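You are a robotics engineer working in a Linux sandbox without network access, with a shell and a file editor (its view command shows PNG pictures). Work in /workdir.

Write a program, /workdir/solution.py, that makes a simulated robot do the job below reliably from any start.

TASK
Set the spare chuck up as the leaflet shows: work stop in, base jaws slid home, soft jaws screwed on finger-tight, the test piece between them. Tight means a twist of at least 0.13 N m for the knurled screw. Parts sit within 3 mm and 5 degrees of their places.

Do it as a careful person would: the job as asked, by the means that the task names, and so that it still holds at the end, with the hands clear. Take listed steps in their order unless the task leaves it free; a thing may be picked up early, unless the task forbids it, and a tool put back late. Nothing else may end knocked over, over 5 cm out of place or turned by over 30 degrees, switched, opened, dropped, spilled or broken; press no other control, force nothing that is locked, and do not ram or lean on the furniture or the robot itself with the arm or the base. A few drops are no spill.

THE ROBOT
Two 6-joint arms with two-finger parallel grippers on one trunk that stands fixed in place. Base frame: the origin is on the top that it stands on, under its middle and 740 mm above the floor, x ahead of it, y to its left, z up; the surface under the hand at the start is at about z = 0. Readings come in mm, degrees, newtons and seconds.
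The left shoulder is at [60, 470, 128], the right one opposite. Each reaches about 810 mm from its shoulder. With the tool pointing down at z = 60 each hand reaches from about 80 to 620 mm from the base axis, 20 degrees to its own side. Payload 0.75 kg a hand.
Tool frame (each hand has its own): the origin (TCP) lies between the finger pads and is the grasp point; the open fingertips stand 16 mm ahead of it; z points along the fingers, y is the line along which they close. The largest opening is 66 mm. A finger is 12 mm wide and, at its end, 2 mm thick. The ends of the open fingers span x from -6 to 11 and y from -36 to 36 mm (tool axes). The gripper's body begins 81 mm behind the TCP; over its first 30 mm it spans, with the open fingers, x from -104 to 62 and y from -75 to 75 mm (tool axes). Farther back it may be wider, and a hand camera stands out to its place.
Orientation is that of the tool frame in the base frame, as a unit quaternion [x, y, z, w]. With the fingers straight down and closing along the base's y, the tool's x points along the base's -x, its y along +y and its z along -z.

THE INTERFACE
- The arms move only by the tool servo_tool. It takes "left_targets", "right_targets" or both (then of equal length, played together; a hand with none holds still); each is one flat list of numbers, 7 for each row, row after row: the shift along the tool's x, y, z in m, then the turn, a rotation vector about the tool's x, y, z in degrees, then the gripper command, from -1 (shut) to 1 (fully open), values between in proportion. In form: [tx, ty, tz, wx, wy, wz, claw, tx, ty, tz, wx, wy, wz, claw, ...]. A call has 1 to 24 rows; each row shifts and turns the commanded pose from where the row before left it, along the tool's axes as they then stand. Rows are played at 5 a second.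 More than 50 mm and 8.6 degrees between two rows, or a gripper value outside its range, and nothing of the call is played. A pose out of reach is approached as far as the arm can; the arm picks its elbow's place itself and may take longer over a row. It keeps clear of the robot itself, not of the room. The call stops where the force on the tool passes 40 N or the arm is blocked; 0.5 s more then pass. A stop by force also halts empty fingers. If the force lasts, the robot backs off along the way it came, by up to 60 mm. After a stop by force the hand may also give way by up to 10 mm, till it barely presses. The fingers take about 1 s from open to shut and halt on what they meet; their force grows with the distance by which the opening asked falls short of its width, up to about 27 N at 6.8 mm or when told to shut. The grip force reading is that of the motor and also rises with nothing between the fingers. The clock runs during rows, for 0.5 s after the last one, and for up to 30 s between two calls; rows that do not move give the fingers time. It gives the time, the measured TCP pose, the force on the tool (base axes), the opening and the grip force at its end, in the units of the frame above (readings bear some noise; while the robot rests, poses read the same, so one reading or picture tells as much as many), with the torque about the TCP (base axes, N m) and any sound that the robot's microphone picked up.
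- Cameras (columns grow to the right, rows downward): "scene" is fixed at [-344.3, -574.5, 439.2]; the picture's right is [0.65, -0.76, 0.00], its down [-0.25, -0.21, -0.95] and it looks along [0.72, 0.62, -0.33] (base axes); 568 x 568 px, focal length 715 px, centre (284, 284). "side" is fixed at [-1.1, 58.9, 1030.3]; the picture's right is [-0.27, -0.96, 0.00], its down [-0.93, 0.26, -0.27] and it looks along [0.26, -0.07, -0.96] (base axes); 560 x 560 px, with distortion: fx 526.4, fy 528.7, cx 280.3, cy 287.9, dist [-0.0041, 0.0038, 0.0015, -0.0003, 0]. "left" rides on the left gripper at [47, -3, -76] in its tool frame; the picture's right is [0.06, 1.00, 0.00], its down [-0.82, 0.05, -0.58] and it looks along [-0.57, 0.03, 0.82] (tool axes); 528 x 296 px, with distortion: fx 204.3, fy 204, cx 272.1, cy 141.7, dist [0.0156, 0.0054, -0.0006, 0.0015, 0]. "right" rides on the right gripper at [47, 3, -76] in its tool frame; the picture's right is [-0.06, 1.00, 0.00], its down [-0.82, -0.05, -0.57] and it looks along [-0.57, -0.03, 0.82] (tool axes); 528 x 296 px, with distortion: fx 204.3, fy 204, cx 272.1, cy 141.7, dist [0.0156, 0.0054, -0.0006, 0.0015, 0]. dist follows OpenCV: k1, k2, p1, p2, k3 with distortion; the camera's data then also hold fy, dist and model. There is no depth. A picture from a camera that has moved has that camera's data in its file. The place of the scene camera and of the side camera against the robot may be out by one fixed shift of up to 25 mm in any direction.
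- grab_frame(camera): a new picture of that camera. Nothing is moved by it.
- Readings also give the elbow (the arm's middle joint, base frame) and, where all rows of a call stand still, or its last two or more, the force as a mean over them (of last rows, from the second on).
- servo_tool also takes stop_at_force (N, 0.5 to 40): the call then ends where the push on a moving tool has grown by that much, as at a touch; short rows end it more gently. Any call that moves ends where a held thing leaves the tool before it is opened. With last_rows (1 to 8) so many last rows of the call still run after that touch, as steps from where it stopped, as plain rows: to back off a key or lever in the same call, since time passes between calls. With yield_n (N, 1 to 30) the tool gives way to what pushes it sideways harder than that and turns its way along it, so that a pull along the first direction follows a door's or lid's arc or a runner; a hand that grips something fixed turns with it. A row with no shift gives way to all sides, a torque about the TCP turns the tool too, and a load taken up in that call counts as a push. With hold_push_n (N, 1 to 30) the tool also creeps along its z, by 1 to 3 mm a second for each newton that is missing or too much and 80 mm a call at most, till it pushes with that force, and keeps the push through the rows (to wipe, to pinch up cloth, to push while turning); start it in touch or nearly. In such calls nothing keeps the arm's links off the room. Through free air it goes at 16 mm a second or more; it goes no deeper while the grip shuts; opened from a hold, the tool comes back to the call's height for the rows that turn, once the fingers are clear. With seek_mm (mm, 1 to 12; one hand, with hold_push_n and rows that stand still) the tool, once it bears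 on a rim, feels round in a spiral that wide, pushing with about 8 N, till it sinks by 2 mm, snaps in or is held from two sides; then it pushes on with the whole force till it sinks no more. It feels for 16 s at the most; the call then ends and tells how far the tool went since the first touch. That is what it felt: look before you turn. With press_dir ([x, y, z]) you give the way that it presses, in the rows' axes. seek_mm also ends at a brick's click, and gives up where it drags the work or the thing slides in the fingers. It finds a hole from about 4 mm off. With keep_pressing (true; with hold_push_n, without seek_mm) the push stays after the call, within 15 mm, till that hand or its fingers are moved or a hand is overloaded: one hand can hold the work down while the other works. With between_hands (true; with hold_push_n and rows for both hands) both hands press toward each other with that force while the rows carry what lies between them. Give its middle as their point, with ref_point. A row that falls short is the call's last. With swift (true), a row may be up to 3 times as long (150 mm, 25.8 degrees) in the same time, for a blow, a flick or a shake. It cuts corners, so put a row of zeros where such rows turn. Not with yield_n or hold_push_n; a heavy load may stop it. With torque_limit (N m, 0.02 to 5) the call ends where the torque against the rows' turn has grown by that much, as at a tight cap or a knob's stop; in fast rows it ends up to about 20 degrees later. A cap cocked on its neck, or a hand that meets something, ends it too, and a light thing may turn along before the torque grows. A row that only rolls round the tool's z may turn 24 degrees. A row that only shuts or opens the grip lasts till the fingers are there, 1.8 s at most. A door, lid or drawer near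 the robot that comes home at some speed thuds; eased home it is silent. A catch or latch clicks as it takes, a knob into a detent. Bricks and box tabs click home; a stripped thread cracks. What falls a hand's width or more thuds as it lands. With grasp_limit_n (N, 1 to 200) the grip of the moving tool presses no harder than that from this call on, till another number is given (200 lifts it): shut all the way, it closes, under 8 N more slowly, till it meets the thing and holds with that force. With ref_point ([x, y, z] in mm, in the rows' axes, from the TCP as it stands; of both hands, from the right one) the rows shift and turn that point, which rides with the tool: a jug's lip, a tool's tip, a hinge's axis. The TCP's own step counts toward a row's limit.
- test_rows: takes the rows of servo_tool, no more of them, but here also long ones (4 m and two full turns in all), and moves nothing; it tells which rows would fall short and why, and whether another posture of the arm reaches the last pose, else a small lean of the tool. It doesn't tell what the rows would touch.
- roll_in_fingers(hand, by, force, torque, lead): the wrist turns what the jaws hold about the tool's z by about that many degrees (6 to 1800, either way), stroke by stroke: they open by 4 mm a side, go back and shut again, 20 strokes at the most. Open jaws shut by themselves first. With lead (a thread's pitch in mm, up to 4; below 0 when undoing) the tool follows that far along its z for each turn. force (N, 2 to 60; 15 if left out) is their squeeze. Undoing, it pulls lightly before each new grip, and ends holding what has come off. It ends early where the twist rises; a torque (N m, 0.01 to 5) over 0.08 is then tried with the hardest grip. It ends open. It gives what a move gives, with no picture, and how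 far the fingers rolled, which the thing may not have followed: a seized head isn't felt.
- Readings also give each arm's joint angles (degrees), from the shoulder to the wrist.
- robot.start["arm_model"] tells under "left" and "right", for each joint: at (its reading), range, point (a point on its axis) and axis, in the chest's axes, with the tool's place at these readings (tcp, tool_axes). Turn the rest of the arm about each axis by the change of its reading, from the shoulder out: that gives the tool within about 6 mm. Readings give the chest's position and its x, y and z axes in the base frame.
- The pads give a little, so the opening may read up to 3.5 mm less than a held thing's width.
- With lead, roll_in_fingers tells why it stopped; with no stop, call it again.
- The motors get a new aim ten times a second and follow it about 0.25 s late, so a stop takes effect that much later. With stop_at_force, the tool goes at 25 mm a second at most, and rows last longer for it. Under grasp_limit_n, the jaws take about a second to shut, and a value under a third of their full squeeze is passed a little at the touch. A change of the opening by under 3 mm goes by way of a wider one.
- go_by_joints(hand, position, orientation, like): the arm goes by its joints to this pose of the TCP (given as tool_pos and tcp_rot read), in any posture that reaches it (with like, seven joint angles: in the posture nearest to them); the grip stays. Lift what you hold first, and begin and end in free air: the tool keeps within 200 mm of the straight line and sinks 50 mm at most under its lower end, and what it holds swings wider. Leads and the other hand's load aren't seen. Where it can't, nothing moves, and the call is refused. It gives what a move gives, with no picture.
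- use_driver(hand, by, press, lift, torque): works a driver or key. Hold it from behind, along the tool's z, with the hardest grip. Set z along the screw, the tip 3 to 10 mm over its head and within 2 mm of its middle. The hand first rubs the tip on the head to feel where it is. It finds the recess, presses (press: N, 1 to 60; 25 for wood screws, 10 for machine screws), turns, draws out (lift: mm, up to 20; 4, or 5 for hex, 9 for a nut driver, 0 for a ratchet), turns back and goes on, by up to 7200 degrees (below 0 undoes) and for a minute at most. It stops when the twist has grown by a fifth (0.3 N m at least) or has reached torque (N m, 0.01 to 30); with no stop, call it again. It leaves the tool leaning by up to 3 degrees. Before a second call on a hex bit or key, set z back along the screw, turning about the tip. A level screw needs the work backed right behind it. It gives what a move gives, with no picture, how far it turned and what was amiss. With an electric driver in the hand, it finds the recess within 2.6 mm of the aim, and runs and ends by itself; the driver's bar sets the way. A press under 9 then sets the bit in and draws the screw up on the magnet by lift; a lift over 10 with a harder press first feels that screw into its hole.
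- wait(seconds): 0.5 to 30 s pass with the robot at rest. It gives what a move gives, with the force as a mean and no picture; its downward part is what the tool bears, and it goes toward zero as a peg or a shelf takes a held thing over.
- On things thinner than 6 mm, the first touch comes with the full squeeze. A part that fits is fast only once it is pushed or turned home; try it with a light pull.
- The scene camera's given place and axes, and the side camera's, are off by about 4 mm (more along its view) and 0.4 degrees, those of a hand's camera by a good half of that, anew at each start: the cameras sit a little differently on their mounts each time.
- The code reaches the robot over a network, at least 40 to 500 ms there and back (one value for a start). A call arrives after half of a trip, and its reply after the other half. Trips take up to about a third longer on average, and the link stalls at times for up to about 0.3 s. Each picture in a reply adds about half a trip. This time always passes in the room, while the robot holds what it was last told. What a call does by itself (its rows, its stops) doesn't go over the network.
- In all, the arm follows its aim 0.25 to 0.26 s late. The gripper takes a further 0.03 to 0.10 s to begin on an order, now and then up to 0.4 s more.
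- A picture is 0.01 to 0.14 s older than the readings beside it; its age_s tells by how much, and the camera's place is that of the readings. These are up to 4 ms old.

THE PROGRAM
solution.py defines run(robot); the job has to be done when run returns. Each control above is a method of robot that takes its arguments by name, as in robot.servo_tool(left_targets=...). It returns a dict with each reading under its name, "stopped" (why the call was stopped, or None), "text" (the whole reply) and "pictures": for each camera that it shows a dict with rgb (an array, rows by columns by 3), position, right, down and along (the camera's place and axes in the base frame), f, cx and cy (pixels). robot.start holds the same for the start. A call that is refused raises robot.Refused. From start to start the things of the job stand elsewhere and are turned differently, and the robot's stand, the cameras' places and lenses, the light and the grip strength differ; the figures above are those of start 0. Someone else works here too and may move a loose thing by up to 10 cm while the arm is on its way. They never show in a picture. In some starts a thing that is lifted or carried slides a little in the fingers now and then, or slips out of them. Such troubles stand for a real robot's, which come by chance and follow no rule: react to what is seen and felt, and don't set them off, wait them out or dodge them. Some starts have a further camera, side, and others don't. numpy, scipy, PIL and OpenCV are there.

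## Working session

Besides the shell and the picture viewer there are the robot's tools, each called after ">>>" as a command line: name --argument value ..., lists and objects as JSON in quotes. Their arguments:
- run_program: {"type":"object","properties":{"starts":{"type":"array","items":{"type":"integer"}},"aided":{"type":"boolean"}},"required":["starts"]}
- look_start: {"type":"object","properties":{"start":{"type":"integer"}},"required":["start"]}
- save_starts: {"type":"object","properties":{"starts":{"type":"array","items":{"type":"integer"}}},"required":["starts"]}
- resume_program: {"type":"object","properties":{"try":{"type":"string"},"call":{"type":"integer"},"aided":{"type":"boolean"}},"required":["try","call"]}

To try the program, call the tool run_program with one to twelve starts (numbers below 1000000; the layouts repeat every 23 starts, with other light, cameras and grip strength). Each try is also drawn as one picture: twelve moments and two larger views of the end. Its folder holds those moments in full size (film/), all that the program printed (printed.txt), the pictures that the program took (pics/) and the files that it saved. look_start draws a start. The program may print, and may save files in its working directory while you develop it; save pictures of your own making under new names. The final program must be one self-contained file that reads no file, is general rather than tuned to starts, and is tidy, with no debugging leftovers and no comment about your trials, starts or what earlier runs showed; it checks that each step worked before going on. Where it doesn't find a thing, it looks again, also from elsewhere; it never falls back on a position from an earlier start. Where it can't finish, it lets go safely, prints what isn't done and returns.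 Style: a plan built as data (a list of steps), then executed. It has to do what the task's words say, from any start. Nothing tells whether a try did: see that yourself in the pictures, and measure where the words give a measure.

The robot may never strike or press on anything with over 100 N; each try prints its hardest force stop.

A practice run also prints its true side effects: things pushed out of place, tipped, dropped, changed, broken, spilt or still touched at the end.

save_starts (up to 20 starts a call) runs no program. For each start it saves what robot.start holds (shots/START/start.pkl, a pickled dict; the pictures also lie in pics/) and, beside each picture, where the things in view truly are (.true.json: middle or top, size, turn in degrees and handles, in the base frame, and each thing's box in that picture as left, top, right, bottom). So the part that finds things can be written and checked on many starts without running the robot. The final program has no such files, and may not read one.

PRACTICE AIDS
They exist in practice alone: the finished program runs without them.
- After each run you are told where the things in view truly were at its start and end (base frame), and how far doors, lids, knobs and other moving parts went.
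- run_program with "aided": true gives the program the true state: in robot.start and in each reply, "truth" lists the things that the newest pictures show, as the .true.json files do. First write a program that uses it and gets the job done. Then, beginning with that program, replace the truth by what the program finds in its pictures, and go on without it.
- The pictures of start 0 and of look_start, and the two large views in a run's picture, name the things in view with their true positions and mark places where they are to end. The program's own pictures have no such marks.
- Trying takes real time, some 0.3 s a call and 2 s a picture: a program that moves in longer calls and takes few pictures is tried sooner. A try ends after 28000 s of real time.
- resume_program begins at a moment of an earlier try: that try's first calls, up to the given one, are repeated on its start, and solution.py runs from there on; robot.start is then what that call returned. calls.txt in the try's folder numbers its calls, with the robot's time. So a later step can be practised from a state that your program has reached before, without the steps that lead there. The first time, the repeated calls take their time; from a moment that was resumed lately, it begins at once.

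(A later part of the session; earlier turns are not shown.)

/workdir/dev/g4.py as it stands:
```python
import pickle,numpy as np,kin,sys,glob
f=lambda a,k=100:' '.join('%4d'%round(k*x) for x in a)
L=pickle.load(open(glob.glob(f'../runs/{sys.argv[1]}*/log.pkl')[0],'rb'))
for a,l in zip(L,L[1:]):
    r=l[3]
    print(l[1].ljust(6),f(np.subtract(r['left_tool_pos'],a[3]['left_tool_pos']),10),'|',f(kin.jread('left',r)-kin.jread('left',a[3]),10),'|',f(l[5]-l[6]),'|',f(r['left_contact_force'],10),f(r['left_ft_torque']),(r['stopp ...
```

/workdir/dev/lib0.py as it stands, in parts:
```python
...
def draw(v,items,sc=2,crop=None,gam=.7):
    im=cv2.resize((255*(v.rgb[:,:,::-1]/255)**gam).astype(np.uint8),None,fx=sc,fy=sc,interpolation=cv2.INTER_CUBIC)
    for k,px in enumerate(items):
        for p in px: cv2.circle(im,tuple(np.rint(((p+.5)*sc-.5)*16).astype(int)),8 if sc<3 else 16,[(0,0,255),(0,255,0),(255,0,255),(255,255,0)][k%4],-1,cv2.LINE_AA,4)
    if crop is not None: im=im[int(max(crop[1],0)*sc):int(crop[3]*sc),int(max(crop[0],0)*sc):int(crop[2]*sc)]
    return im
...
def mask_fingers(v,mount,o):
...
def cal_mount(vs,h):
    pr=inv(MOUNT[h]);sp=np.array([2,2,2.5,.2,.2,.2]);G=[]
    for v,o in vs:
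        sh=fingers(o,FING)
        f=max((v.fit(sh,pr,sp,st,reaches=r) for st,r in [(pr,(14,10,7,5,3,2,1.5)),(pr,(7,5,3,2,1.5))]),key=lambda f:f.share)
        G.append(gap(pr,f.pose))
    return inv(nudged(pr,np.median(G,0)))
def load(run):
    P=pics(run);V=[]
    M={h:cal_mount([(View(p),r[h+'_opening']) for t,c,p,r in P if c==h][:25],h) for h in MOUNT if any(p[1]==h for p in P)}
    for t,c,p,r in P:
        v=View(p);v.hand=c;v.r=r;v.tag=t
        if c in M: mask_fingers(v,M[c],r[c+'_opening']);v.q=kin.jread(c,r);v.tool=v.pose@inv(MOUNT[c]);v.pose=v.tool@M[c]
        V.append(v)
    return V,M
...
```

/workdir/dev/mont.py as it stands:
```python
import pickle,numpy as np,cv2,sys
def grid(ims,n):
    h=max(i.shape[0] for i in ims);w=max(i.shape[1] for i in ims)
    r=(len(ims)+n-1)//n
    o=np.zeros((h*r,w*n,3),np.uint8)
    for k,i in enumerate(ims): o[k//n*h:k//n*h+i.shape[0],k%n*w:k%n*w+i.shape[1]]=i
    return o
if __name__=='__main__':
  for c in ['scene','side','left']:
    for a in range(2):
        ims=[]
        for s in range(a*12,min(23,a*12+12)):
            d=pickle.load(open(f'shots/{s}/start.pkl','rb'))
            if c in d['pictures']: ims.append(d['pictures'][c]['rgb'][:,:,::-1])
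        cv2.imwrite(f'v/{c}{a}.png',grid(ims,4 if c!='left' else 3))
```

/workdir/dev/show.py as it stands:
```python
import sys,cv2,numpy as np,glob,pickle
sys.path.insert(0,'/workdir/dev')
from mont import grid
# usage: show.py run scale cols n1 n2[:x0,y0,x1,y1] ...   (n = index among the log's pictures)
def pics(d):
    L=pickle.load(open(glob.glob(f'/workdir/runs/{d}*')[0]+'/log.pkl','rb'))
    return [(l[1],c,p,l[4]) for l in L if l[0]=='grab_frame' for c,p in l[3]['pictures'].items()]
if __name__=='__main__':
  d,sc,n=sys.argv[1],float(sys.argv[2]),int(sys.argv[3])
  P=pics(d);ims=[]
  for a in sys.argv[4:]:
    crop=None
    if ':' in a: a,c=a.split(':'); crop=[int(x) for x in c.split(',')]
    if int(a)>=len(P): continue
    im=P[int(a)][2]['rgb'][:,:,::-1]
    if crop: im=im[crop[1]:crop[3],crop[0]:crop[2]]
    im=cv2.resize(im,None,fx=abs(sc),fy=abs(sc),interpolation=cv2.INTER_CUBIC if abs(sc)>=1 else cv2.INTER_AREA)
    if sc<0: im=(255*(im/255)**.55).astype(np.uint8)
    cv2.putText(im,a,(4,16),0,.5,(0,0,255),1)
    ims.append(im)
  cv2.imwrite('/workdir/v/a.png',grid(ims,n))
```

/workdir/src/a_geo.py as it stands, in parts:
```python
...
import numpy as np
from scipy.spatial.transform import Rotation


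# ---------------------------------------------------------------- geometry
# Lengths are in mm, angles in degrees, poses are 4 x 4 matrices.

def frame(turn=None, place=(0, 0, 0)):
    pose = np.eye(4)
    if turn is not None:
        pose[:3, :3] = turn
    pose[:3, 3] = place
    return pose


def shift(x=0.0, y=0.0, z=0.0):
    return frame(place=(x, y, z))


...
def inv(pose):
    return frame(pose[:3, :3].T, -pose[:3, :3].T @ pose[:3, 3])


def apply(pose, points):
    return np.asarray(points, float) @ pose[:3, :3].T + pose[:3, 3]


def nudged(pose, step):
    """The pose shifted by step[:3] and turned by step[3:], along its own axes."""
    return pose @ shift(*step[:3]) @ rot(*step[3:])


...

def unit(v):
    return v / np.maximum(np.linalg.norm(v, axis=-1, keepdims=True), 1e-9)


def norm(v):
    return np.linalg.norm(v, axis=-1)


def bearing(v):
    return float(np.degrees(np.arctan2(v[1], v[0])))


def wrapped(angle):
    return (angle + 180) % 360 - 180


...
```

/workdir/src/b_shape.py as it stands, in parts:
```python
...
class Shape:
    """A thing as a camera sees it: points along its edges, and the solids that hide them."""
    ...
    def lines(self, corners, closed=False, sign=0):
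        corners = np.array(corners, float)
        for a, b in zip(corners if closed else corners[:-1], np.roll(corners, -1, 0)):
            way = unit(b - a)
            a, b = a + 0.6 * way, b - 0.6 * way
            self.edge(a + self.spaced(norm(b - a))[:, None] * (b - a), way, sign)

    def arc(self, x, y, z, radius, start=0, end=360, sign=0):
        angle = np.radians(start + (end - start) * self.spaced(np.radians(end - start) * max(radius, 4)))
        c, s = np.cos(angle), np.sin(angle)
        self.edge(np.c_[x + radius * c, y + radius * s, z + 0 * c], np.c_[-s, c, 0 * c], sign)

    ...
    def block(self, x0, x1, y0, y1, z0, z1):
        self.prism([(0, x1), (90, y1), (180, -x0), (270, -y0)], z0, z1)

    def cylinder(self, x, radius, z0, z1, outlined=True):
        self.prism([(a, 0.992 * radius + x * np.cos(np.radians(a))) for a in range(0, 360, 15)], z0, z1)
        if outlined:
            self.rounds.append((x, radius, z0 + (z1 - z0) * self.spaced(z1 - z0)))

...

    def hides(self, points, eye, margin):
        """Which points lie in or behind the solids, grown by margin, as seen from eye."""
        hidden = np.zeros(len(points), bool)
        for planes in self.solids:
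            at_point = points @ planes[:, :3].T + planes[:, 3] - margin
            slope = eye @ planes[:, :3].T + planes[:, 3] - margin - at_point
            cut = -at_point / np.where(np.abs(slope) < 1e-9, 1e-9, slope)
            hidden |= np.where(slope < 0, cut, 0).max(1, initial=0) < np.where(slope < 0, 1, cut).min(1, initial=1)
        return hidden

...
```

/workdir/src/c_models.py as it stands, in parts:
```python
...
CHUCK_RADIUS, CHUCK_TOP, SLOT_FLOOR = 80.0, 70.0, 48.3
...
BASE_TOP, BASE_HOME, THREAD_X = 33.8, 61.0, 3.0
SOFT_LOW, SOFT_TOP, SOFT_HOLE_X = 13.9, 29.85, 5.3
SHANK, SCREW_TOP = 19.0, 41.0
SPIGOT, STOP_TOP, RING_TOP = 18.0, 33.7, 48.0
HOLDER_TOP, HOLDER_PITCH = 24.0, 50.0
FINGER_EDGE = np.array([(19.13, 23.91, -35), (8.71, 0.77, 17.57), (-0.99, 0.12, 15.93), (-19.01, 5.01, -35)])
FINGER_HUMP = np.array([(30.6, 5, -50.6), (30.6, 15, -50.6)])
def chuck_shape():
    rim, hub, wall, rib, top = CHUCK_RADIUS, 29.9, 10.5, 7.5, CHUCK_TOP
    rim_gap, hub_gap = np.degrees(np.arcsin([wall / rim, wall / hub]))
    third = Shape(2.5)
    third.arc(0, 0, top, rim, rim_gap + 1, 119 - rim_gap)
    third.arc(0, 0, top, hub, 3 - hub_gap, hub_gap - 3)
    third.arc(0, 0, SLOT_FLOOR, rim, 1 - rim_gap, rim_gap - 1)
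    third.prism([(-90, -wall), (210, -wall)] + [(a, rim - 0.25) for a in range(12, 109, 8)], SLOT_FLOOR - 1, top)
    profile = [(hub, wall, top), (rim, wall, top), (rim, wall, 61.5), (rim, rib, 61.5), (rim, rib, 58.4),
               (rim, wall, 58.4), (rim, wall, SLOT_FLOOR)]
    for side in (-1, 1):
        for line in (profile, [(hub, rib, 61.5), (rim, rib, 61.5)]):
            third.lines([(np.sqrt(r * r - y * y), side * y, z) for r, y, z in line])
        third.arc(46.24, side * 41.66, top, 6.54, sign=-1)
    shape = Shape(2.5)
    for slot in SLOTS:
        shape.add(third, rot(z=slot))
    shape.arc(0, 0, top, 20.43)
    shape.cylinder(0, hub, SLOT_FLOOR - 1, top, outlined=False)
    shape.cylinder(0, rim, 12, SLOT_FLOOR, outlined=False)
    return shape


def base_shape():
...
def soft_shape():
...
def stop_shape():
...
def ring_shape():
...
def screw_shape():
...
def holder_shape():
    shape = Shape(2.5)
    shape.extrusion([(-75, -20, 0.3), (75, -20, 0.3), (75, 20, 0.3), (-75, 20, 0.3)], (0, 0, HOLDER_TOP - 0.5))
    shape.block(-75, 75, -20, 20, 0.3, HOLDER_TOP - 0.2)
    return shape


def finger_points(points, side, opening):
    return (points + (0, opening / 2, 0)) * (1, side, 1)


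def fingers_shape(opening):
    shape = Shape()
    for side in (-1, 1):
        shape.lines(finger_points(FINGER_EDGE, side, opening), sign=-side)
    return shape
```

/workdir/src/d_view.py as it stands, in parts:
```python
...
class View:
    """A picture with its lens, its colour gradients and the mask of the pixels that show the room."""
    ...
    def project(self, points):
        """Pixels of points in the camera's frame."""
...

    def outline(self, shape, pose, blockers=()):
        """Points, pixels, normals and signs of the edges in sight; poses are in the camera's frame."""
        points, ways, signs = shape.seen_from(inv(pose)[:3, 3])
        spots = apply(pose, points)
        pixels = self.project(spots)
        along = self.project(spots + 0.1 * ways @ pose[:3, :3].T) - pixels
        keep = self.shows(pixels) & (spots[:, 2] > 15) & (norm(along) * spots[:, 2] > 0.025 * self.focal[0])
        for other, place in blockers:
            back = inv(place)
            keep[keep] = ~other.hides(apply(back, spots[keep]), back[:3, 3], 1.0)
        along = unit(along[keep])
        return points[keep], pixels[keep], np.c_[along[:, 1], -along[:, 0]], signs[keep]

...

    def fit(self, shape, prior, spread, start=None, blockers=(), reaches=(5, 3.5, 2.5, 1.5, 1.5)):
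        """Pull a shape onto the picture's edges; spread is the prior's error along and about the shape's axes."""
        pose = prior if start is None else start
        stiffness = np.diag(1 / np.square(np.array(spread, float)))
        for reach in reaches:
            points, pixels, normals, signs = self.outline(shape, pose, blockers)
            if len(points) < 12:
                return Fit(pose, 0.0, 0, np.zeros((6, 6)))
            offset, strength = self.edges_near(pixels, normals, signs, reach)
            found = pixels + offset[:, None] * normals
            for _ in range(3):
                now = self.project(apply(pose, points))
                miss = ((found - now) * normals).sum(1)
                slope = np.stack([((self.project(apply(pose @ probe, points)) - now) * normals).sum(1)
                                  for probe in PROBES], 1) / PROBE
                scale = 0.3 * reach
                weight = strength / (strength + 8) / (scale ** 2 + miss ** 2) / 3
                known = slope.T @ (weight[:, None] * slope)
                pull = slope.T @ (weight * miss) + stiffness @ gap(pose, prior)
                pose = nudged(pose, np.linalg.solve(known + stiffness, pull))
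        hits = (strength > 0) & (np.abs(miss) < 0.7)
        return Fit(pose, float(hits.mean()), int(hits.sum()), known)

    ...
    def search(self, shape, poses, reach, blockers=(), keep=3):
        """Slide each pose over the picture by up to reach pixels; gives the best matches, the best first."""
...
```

>>> run_program --starts '[0]' --aided true

```text
start 0: the program ran to its end; ended at 47 s after 23 calls; force stops 3, the hardest at 40 N; side effects: none; picture: runs/009_start0/film.png
truly, at the start (base frame, mm): work stop middle [418.0, 185.0, 17.0], turned -116.0 degrees; base jaw middle [218.0, 205.0, 21.0], turned -159.0 degrees; soft jaw middle [186.0, -137.0, 15.0], turned -27.0 degrees; base jaw middle [217.0, 273.0, 21.0], turned 140.0 degrees; soft jaw middle [282.0, -127.0, 15.0], turned -6.0 degrees; base jaw middle [330.0, 320.0, 21.0], turned 170.0 degrees; soft jaw middle [252.0, -280.0, 15.0], turned -1.0 degrees; test piece middle [361.0, 384.0, 24.0], turned -95.0 degrees; knurled screw middle [377.0, -195.0, 25.0], turned -93.0 degrees; knurled screw middle [374.0, -245.0, 25.0], turned -93.0 degrees; knurled screw middle [372.0, -294.0, 25.0], turned -93.0 degrees; screw holder middle [374.0, -245.0, 12.0], turned -93.0 degrees; parts bin middle [535.0, -440.0, 63.0], turned -90.0 degrees; leaflet middle [570.0, 34.0, 133.0], turned -90.0 degrees
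truly, at the end (base frame, mm): work stop middle [418.0, 185.0, 17.0], turned -116.0 degrees; base jaw middle [218.0, 205.0, 21.0], turned -159.0 degrees; soft jaw middle [186.0, -137.0, 15.0], turned -27.0 degrees; base jaw middle [217.0, 273.0, 21.0], turned 140.0 degrees; soft jaw middle [282.0, -127.0, 15.0], turned -6.0 degrees; base jaw middle [330.0, 320.0, 21.0], turned 170.0 degrees; soft jaw middle [252.0, -280.0, 15.0], turned -1.0 degrees; test piece middle [361.0, 384.0, 24.0], turned -95.0 degrees; knurled screw middle [377.0, -195.0, 25.0], turned -93.0 degrees; knurled screw middle [374.0, -245.0, 25.0], turned -93.0 degrees; knurled screw middle [372.0, -294.0, 25.0], turned -93.0 degrees; screw holder middle [374.0, -245.0, 12.0], turned -93.0 degrees; parts bin middle [535.0, -440.0, 63.0], turned -90.0 degrees; leaflet middle [570.0, 34.0, 133.0], turned -90.0 degrees
```

```bash
cd /workdir/dev && sed -i "s/f(r\['left_contact_force'\],1))/f(r['left_contact_force'],10),f(r['left_ft_torque']),(r['stopped'] or '')[:30])/" g4.py && python3 g4.py 009
```

```text
shut      5    6    5 |    1   -3    4   -1   -4    4 |    5 -220  -54   12   28   -7 |   10  -23  -10  -10   -1    0 
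in        4    2 -520 |    1    9   86    0 -115    0 |    1  -39   22   10  -45   -3 |    2  -12   14   12    6    3 
-62/15   59 -110   47 |   -1   23  -48    0   27    0 |   -3  -11  -87   16   28   -7 |  -29   45   -2  -13   -7    0 
-62/22    2   -4    2 |    0   12  -20    0   23    0 |   -1   19 -137   11 -102   -4 | -104  195   50    5    5   -2 
-62/29    0   -4    4 |    0   12  -21    0   25    1 |    1   45 -181   11 -244  -18 | -174  340   96   25   14   -3 
-62/36   24    9   -3 |    3    3   -5    1    5    0 |  -22  163 -392   -8 -187  -11 |   20  -16    9    9    4    1 stopped in row 2 (left hand): 
-62/0  -125  228  -80 |    0  -54  108    0  -64    0 |  -26  -36 -208   11  -69   -5 |  161 -266  -62    0   -7   13 
-62/-15    2   15   16 |    1  -12   15    0  -16   -1 |  -33 -204  100    2  -81    7 |   -1   16   -3   -1   -4   -2 stopped in row 3 (left hand): 
-62/-22    0    1   -2 |    0   -5   10    0  -12    0 |  -30 -283  223   -3  -48   11 |   84 -144   23    8    1    9 
-62/-29    0    3    1 |    0   -9   13    0  -18   -4 |  -30 -330  296   -6   44   38 |  155 -265   -5   -1   -3   14 
-62/-36   -1    0    1 |    0   -6   10   -1  -13   -1 |  -32 -392  392    3  109   59 |  -14    7   -8   -4   -2    2 stopped in row 5 (left hand): 
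-62/0   127 -241   60 |    0   58 -108    1   65   -1 |  -28 -306  403   -2 -139   64 | -122  233   75   10    7    1 
28/15     4    0    1 |    4    1   -1   -9    2   15 |  110 -302  399   93 -138   86 | -192  214   62   15   12    0 
28/22     2    3   -1 |    2    0   -1   -4    1    8 |  176 -307  404  130 -158   91 | -214  192   76   10   13    0 
28/29     2    0    0 |    2    1   -1   -5    0    9 |  237 -300  391  182 -151   98 | -244  176   81   11   18   -5 
28/36     3    1    1 |    3    1   -1   -6    2    9 |  290 -293  381  251 -153   67 | -288  171   77    8   24   -2 
28/0     -4    2   -3 |  -10   -1    1   23   -1  -40 |  -46 -324  430   16 -177   48 | -125  247   93   15   16    3 
28/-15   -3    0   -1 |   -4    0    0   11    0  -18 | -175 -323  425 -104 -179   61 |  -66  285   83   20    6    1 
28/-22   -1    0   -1 |   -2    0    0    4    1   -7 | -241 -317  414 -146 -172   46 |  -47  306   67   20    4    5 
28/-29   -1    1    0 |   -3    1    0    6    0   -8 | -304 -313  405 -198 -175   48 |  -25  312   94   25    1    9 
28/-36   -3   -1   -2 |   -2    0   -1    5    1   -9 | -367 -305  387 -240 -166   36 |   -1  351   81   27   -2    3 
28/0      4   -2    1 |    9    1   -1  -22    1   38 |  -22 -335  442  -30 -192   93 | -110  211  117   41   12    6 
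```

```bash
cd /workdir
python3 - <<'E'
import re
p='/workdir/src/a_geo.py';s=open(p).read()
s=s.replace('''def unit(v):''','''def carried(a, b):
    """The matrix that turns a small nudge of pose a into that of pose b, when the two move as one."""
    between = inv(b) @ a
    turn = between[:3, :3]
    return np.block([[turn, np.radians(np.cross(between[:3, 3], turn.T).T)], [np.zeros((3, 3)), turn]])


def spread(*errors):
    """The covariance of independent errors."""
    return np.diag(np.square(np.array(errors, float)))


def unit(v):''')
s=s.replace('''from scipy.spatial.transform''','''from scipy.spatial import ConvexHull
from scipy.spatial.transform''')
s=s.replace('''

# ---------------------------------------------------------------- geometry''','''

class Setback(Exception):
    """A step has gone wrong; another try may mend it."""


# ---------------------------------------------------------------- geometry''')
open(p,'w').write(s)
p='/workdir/src/d_view.py';s=open(p).read()
s=s.replace('def fit(self, shape, prior, spread,','def fit(self, shape, prior, doubt,').replace("spread is the prior's error along and about the shape's axes.","doubt is the covariance of the prior, in the shape's axes.").replace("np.diag(1 / np.square(np.array(spread, float)))","np.linalg.inv(doubt)")
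open(p,'w').write(s)
p='/workdir/src/b_shape.py';s=open(p).read()
s=s.replace('''    def hides(self''','''    def clearance(self, points):
        """How near the nearest of the points comes to the solids."""
        return min((points @ planes[:, :3].T + planes[:, 3]).max(1).min() for planes in self.solids)

    def hides(self''')
open(p,'w').write(s)
p='/workdir/dev/lib0.py';s=open(p).read()
s=s.replace("sp=np.array([2,2,2.5,.2,.2,.2])","sp=spread(2,2,2.5,.2,.2,.2)")
open(p,'w').write(s)
E
cd dev; cat > g5.py <<'E'
from lib0 import *
ims=[]
s=Shape(3)
for z,r in [(0,45),(45,45),(70,35),(95,30)]: s.arc(0,0,z,r)
s.lines([(0,0,0),(0,0,400)])
P=pics('005')
for p,c in [(pickle.load(open(f'../shots/{k}/start.pkl','rb'))['pictures'][c],c) for k,c in [(20,'scene'),(20,'side'),(7,'scene')]]+[(P[i][2],'h') for i in (14,)]:
    v=View(p);px=v.project(apply(inv(v.pose),s.points));m=v.project(apply(inv(v.pose),(20,0,70)))
    im=draw(v,[px],3,(m[0]-90,m[1]-110,m[0]+90,m[1]+100),.5);k=420/max(im.shape);ims.append(cv2.resize(im,None,fx=k,fy=k,interpolation=cv2.INTER_AREA))
cv2.imwrite('../v/a.png',grid(ims,4))
E
rm -f ../v/a.png; python3 g5.py
```

```text
(no output)
```

View /workdir/v/a.png

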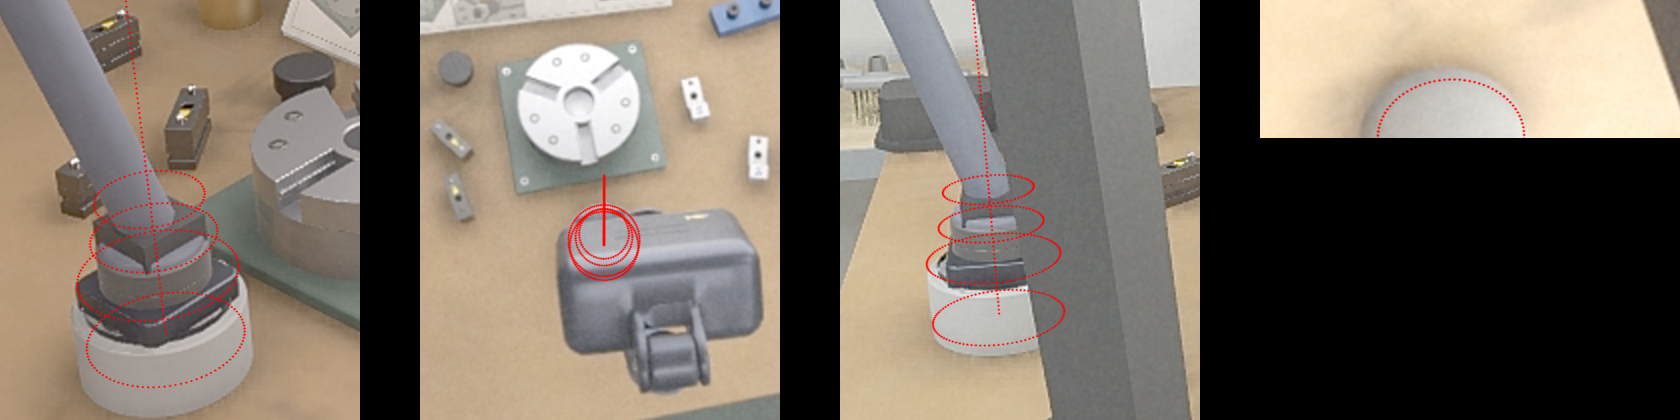

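```bash
cd /workdir && cat > src/e_arm.py <<'E'


# ---------------------------------------------------------------- the arms

SHOULDERS = {"left": (60, 470, 128), "right": (60, -470, 128)}
MOUNTS = {"left": shift(47.04, -2.85, -75.69) @ rot(-28.07, -26.44, 83.63),
          "right": shift(47.02, 2.94, -75.89) @ rot(-26.85, -28.52, 90.23)}
UPPER_ARM, FOREARM, HAND, WRIST_REACH = np.array([59.55, 0, 300]), 300.0, 199.8, 602.5
LINKS = [shift(), shift(), shift(*UPPER_ARM), shift(z=FOREARM), shift(), shift(z=HAND)]
AXES = (2, 1, 1, 2, 1, 2)
LOWEST, HIGHEST = np.array([[-150, -100, 12, -120, 10, -174], [150, 69, 170, 120, 125, 174]])
STIFFNESS = np.radians([170e3, 400e3, 640e3, 90e3, 150e3, 50e3])  # N mm for each degree
LEARNING = np.array([0.1, 0.5, 0.25, 0.1, 0.1, 0.1])
BUILD_DOUBT = spread(25, 25, 10, 0.7, 0.7, 2, 0.5, 1.5, 1.5, 3, 3, 3, 0.5, 0.3, 0.7, 0.2, 0.2, 0.2)
ROW_SHIFT, ROW_TURN, ROWS = 45.0, 8.2, 24
WIDEST = 66.0


class Linkage:
    """An arm's geometry, with errors in its foot, joints and camera that sightings of the chuck bring out."""

    def __init__(self, side):
        self.foot, self.mount = shift(*SHOULDERS[side]), MOUNTS[side]
        self.errors, self.doubt, self.trim = np.zeros(18), BUILD_DOUBT, np.eye(4)
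        self.sightings = []

    def frames(self, joints):
        """The poses of the foot, the six joints (the last of which is the tool) and the camera."""
        poses = [self.trim @ nudged(self.foot, self.errors[:6])]
        for link, axis, angle in zip(LINKS, AXES, joints + self.errors[6:12]):
            poses.append(poses[-1] @ link @ rot(*angle * np.eye(3)[axis]))
        return poses + [nudged(poses[-1], self.errors[12:]) @ self.mount]

    def tool(self, joints):
        return self.frames(joints)[-2]

    def solve(self, tool):
        """The joints for a pose, and by how much the tool has to lean to reach that far."""
        tool = inv(self.trim @ nudged(self.foot, self.errors[:6])) @ tool
        place, upper = tool[:3, 3], norm(UPPER_ARM)
        lean = max(0.0, arccos(tool[:3, 2] @ unit(place)) - corner(norm(place), HAND, WRIST_REACH))
        tool = rot(*lean * unit(np.cross(tool[:3, 2], place))) @ tool
        wrist = place - HAND * tool[:3, 2]
        span, crook = min(norm(wrist), WRIST_REACH), arccos(UPPER_ARM[2] / upper)
        shoulder = arccos(unit(wrist)[2]) - corner(upper, span, FOREARM) - crook
        elbow = 180 - corner(upper, FOREARM, span) + crook
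        rest = inv(rot(z=bearing(wrist)) @ rot(y=shoulder + elbow)) @ tool
        joints = (bearing(wrist), shoulder, elbow,
                  bearing(rest[:2, 2]), arccos(rest[2, 2]), bearing((-rest[2, 0], rest[2, 1])))
        return wrapped(joints - self.errors[6:12]), lean

    def slopes(self, joints, pose):
        """How a pose that rides with the camera moves with each of the errors."""
        poses = self.frames(joints)
        return np.column_stack([carried(poses[0], pose)]
                               + [carried(joint, pose)[:, 3 + axis] for joint, axis in zip(poses[1:], AXES)]
                               + [carried(poses[-2], pose)])

    def doubt_at(self, joints, pose):
        slopes = self.slopes(joints, pose)
        return slopes @ self.doubt @ slopes.T + spread(0.6, 0.6, 0.6, 0.15, 0.15, 0.15)

    def learn(self, joints, fit, chuck):
        """Take in that the camera, at these joints, saw the chuck as the fit says."""
        weight = np.linalg.solve(np.eye(6) + fit.known @ spread(0.25, 0.25, 0.3, 0.08, 0.08, 0.08), fit.known)
        self.sightings.append((joints, fit.pose, weight))
        self.trim = np.eye(4)
        for _ in range(4 if len(self.sightings) < 8 else 1):
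            known = np.linalg.inv(BUILD_DOUBT)
            pull = -known @ self.errors
            for angles, seen, weight in self.sightings:
                seems = self.frames(angles)[-1] @ seen
                slopes, miss = self.slopes(angles, seems), gap(seems, chuck)
                known += slopes.T @ weight @ slopes
                pull += slopes.T @ weight @ miss
            self.doubt = np.linalg.inv(known)
            self.errors = self.errors + self.doubt @ pull
        self.trim = chuck @ inv(self.frames(joints)[-1] @ fit.pose)


class Arm:
    """Moves one arm in the room's frame, making up for the sag and friction of its joints."""

    def __init__(self, robot, side):
        self.robot, self.side = robot, side
        self.drawn, self.built = Linkage(side), Linkage(side)
        self.aim, self.claw, self.sag = None, 1.0, np.zeros(6)
        self.held = self.grasp = None
        self.mount_gaps = []
        self.read(robot.start)
        self.bias = self.tool_behind(View(robot.start["pictures"][side]))[:3, 3] - self.reading("tool_pos")

    def reading(self, name):
        return np.array(self.reply[f"{self.side}_{name}"], float)

    def read(self, reply):
        self.reply = reply
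        turn = Rotation.from_quat(self.reading("tcp_rot")).as_matrix()
        self.joints = self.drawn.solve(frame(turn, self.reading("tool_pos")))[0]
        self.opening = float(self.reading("opening"))

    @property
    def tool(self):
        return self.built.tool(self.joints)

    @property
    def load(self):
        return self.tool @ self.grasp

    def tool_behind(self, view):
        return view.pose @ inv(self.drawn.mount)

    def picture(self):
        """A new view from the hand's camera, with the fingers masked out."""
        view = View(self.robot.grab_frame(camera=self.side)["pictures"][self.side])
        self.joints = self.drawn.solve(shift(*-self.bias) @ self.tool_behind(view))[0]
        if len(self.mount_gaps) < 5 and self.opening > WIDEST - 2:
            self.find_mount(view)
        view.mask_fingers(inv(self.built.mount), self.opening)
        view.pose = self.built.frames(self.joints)[-1]
        return view

    def find_mount(self, view):
        """Tell from the outline of the open fingers where the camera truly sits."""
        drawn, fingers = inv(self.drawn.mount), fingers_shape(WIDEST)
        fit = max((view.fit(fingers, drawn, spread(2, 2, 2.5, 0.2, 0.2, 0.2), reaches=first + (7, 5, 3, 2, 1.5))
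                   for first in ((), (14, 10))), key=lambda fit: fit.share)
        if fit.share > 0.5:
            self.mount_gaps.append(gap(drawn, fit.pose))
            self.built.mount = inv(nudged(drawn, np.median(self.mount_gaps, 0)))

    def droop(self, joints):
        """By how much the joints hang behind their aim, and how far friction holds them either side of that."""
        out = norm((self.drawn.tool(joints) - self.drawn.foot)[:2, 3])
        return (self.sag + (0, -0.003 * out, -0.3, 0, 0, 0),
                np.array([0.16, 0.3 + 0.0018 * out, 0.35, 0.17, 0.24, 0.2]))

    def take_aim(self):
        """Rows count from the commanded pose: make that a known one, where the arm stands."""
        aim = np.clip(self.joints + self.droop(self.joints)[0], LOWEST, HIGHEST)
        pose = self.drawn.tool(aim)
        try:
            self.read(self.robot.go_by_joints(hand=self.side, position=pose[:3, 3].tolist(),
                                              orientation=Rotation.from_matrix(pose[:3, :3]).as_quat().tolist()))
        except self.robot.Refused:
            pass
        self.aim = aim

    def play(self, aims, rest=0, **options):
        """Send the aim through these joints; tells whether it got to their end."""
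        rows, pose = [], self.drawn.tool(self.aim)
        for aim in np.clip(aims, LOWEST, HIGHEST):
            while True:
                ahead = aim
                while (size := row_size(step := gap(pose, self.drawn.tool(ahead)))) > 1:
                    ahead = self.aim + (ahead - self.aim) / (size + 0.02)
                rows.append([*step[:3] / 1000, *step[3:], self.claw])
                pose, self.aim = nudged(pose, step), ahead
                if ahead is aim:
                    break
        rows += [[0] * 6 + [self.claw]] * rest
        for first in range(0, len(rows), ROWS):
            targets = {f"{self.side}_targets": np.ravel(rows[first:first + ROWS]).tolist()}
            self.read(self.robot.servo_tool(**targets, **options))
            if self.reply["stopped"]:
                self.take_aim()
                return False
        return True

    def follow(self, path, **options):
        """Lead the joints along a path, each ahead of its friction."""
        aims, way = [], np.zeros(6)
        for before, joints in zip([self.joints, *path], path):
            way = np.clip(way + (joints - before) / 0.1, -1, 1)
            droop, friction = self.droop(joints)
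            aims.append(joints + droop + way * friction)
        return self.play(aims, **options)

    def pushing(self, tool, force):
        """The joints to ask for so that the tool, at this pose, pushes with the force."""
        joints = self.built.solve(tool)[0]
        levers = np.degrees(self.built.slopes(joints, frame(place=tool[:3, 3]))[:3, 6:12])
        return joints + np.asarray(force, float) @ levers / STIFFNESS

    def line(self, goal, pace, force=(0, 0, 0)):
        """Joints along the straight way to a pose, pace mm apart."""
        start = self.tool
        step = gap(start, goal)
        count = int(max(norm(step[:3]) / pace, norm(step[3:]) / 6)) + 1
        return [self.pushing(nudged(start, step * (k + 1) / count), force) for k in range(count)]

    def run(self, path):
        """Follow a path through free air."""
        if not self.follow(path, rest=1):
            raise Setback(f"the {self.side} arm was stopped: {self.reply['stopped'] or 'on its way'}")
        self.sag += LEARNING * np.clip(np.clip(path[-1], LOWEST, HIGHEST) - self.joints, -1, 1)

    def move(self, goal, pace=12.0):
        self.run(self.line(goal, pace))

    def settle(self, goal, within=0.8, pace=12.0):
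        """Move until the tool stands within so many mm of the goal, or twice that in height."""
        for _ in range(4):
            miss = (goal - self.tool)[:3, 3]
            if norm(miss * (1, 1, 0.5)) < within and norm(gap(self.tool, goal)[3:]) < within:
                break
            self.move(goal, pace)

    def press(self, goal, force, pace=2.0, **options):
        """Move toward a pose that something may stand in the way of."""
        return self.follow(self.line(goal, pace, force), rest=1, **options)

    def stir(self, goal, force, offsets):
        """Keep pressing toward a pose while sliding through small offsets from it."""
        return self.follow([self.pushing(shift(*offset) @ goal, force + 1.5 * unit(offset))
                            for offset in [*offsets, np.zeros(3)]], rest=1)

    def grip(self, opening):
        self.claw = 2 * opening / WIDEST - 1
        self.play([self.aim], rest=1)


def row_size(step):
    return max(norm(step[:3]) / ROW_SHIFT, norm(step[3:]) / ROW_TURN)


def arccos(value):
    return float(np.degrees(np.arccos(np.clip(value, -1, 1))))


def corner(a, b, opposite):
    """The angle between the sides a and b of a triangle."""
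    return arccos((a * a + b * b - opposite * opposite) / (2 * a * b))
E
python3 - <<'E'
p='/workdir/src/d_view.py';s=open(p).read()
s=s.replace('''    def outline(self''','''    def mask_fingers(self, tool, opening):
        mask = np.zeros_like(self.free)
        for side in (-1, 1):
            edge = finger_points(np.vstack([FINGER_EDGE, FINGER_HUMP]), side, opening)
            back, tip, heel, inner, hump, beyond = self.project(apply(tool, edge))
            root = heel + 500 * unit(inner - heel)
            for corners in ([tip, heel, root, tip + 900 * unit(back - tip)],
                            [hump, hump + 900 * unit(beyond - hump), root]):
                cv2.fillPoly(mask, [np.rint(corners).astype(np.int32)], 1)
        self.free[cv2.dilate(mask, np.ones((7, 7), np.uint8)) > 0] = 0

    def outline(self''')
open(p,'w').write(s)
p='/workdir/src/c_models.py';s=open(p).read()
s=s.replace('''    shape.cylinder(0, rim, 12, SLOT_FLOOR, outlined=False)
''','''    shape.cylinder(0, rim, 12, SLOT_FLOOR, outlined=False)
    shape.block(-100, 100, -100, 100, 0, 12)
''')
s+='''

def mast_shape():
    shape = Shape()
    for radius, top in ((50, 38), (36, 55), (32, 90), (20, 400)):
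        shape.cylinder(0, radius, 0, top, outlined=False)
    return shape


def hand_points(opening):
    """Points all over the fingers and the hand's body, in the tool's frame."""
    def grid(xs, ys, zs):
        return np.stack(np.meshgrid(xs, ys, zs), -1).reshape(-1, 3)

    points = [grid(np.linspace(-30, 30, 4), np.linspace(-66, 66, 9), (-66, -95)),
              grid((45, 62), (-14, 14), (-68, -90)),
              grid(np.linspace(-104, -44, 5), (-27, -9, 9, 27), (-81, -130)),
              grid((-35, 0, 35), (-35, 0, 35), (-130, -165, -200))]
    for up in (0, 5, 10, 16, 24, 34, 46, 60):
        level = grid(np.linspace(-1 - 0.35 * up, 8.7 + 0.2 * up, 3), np.linspace(0, 2 + 0.44 * up, 3), 16.8 - up)
        points += [finger_points(level, side, opening) for side in (-1, 1)]
    return np.vstack(points)


# size: length, width and height; hold: the x at which the fingers take it, and from which z down to which.
Kind = namedtuple("Kind", "name shape size round hold")
CHUCK = Kind("chuck", chuck_shape(), (200, 200, CHUCK_TOP), False, None)
MAST = Kind("mast", mast_shape(), (100, 100, 400), True, None)
HOLDER = Kind("screw holder", holder_shape(), (150, 40, HOLDER_TOP), False, None)
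STOP = Kind("work stop", stop_shape(), (48, 48, STOP_TOP), True, (0, STOP_TOP, 21.5))
BASE = Kind("base jaw", base_shape(), (62, 20, 41), False, (0, BASE_TOP, 24))
SOFT = Kind("soft jaw", soft_shape(), (63, 24, SOFT_TOP), False, (-9, SOFT_LOW + 4, 3))
SCREW = Kind("knurled screw", screw_shape(), (18, 18, SCREW_TOP), True, (0, SCREW_TOP, 22.5))
RING = Kind("test piece", ring_shape(), (53, 53, RING_TOP), True, (0, RING_TOP, 30))
'''
open(p,'w').write(s)
E
```

```text
(no output)
```

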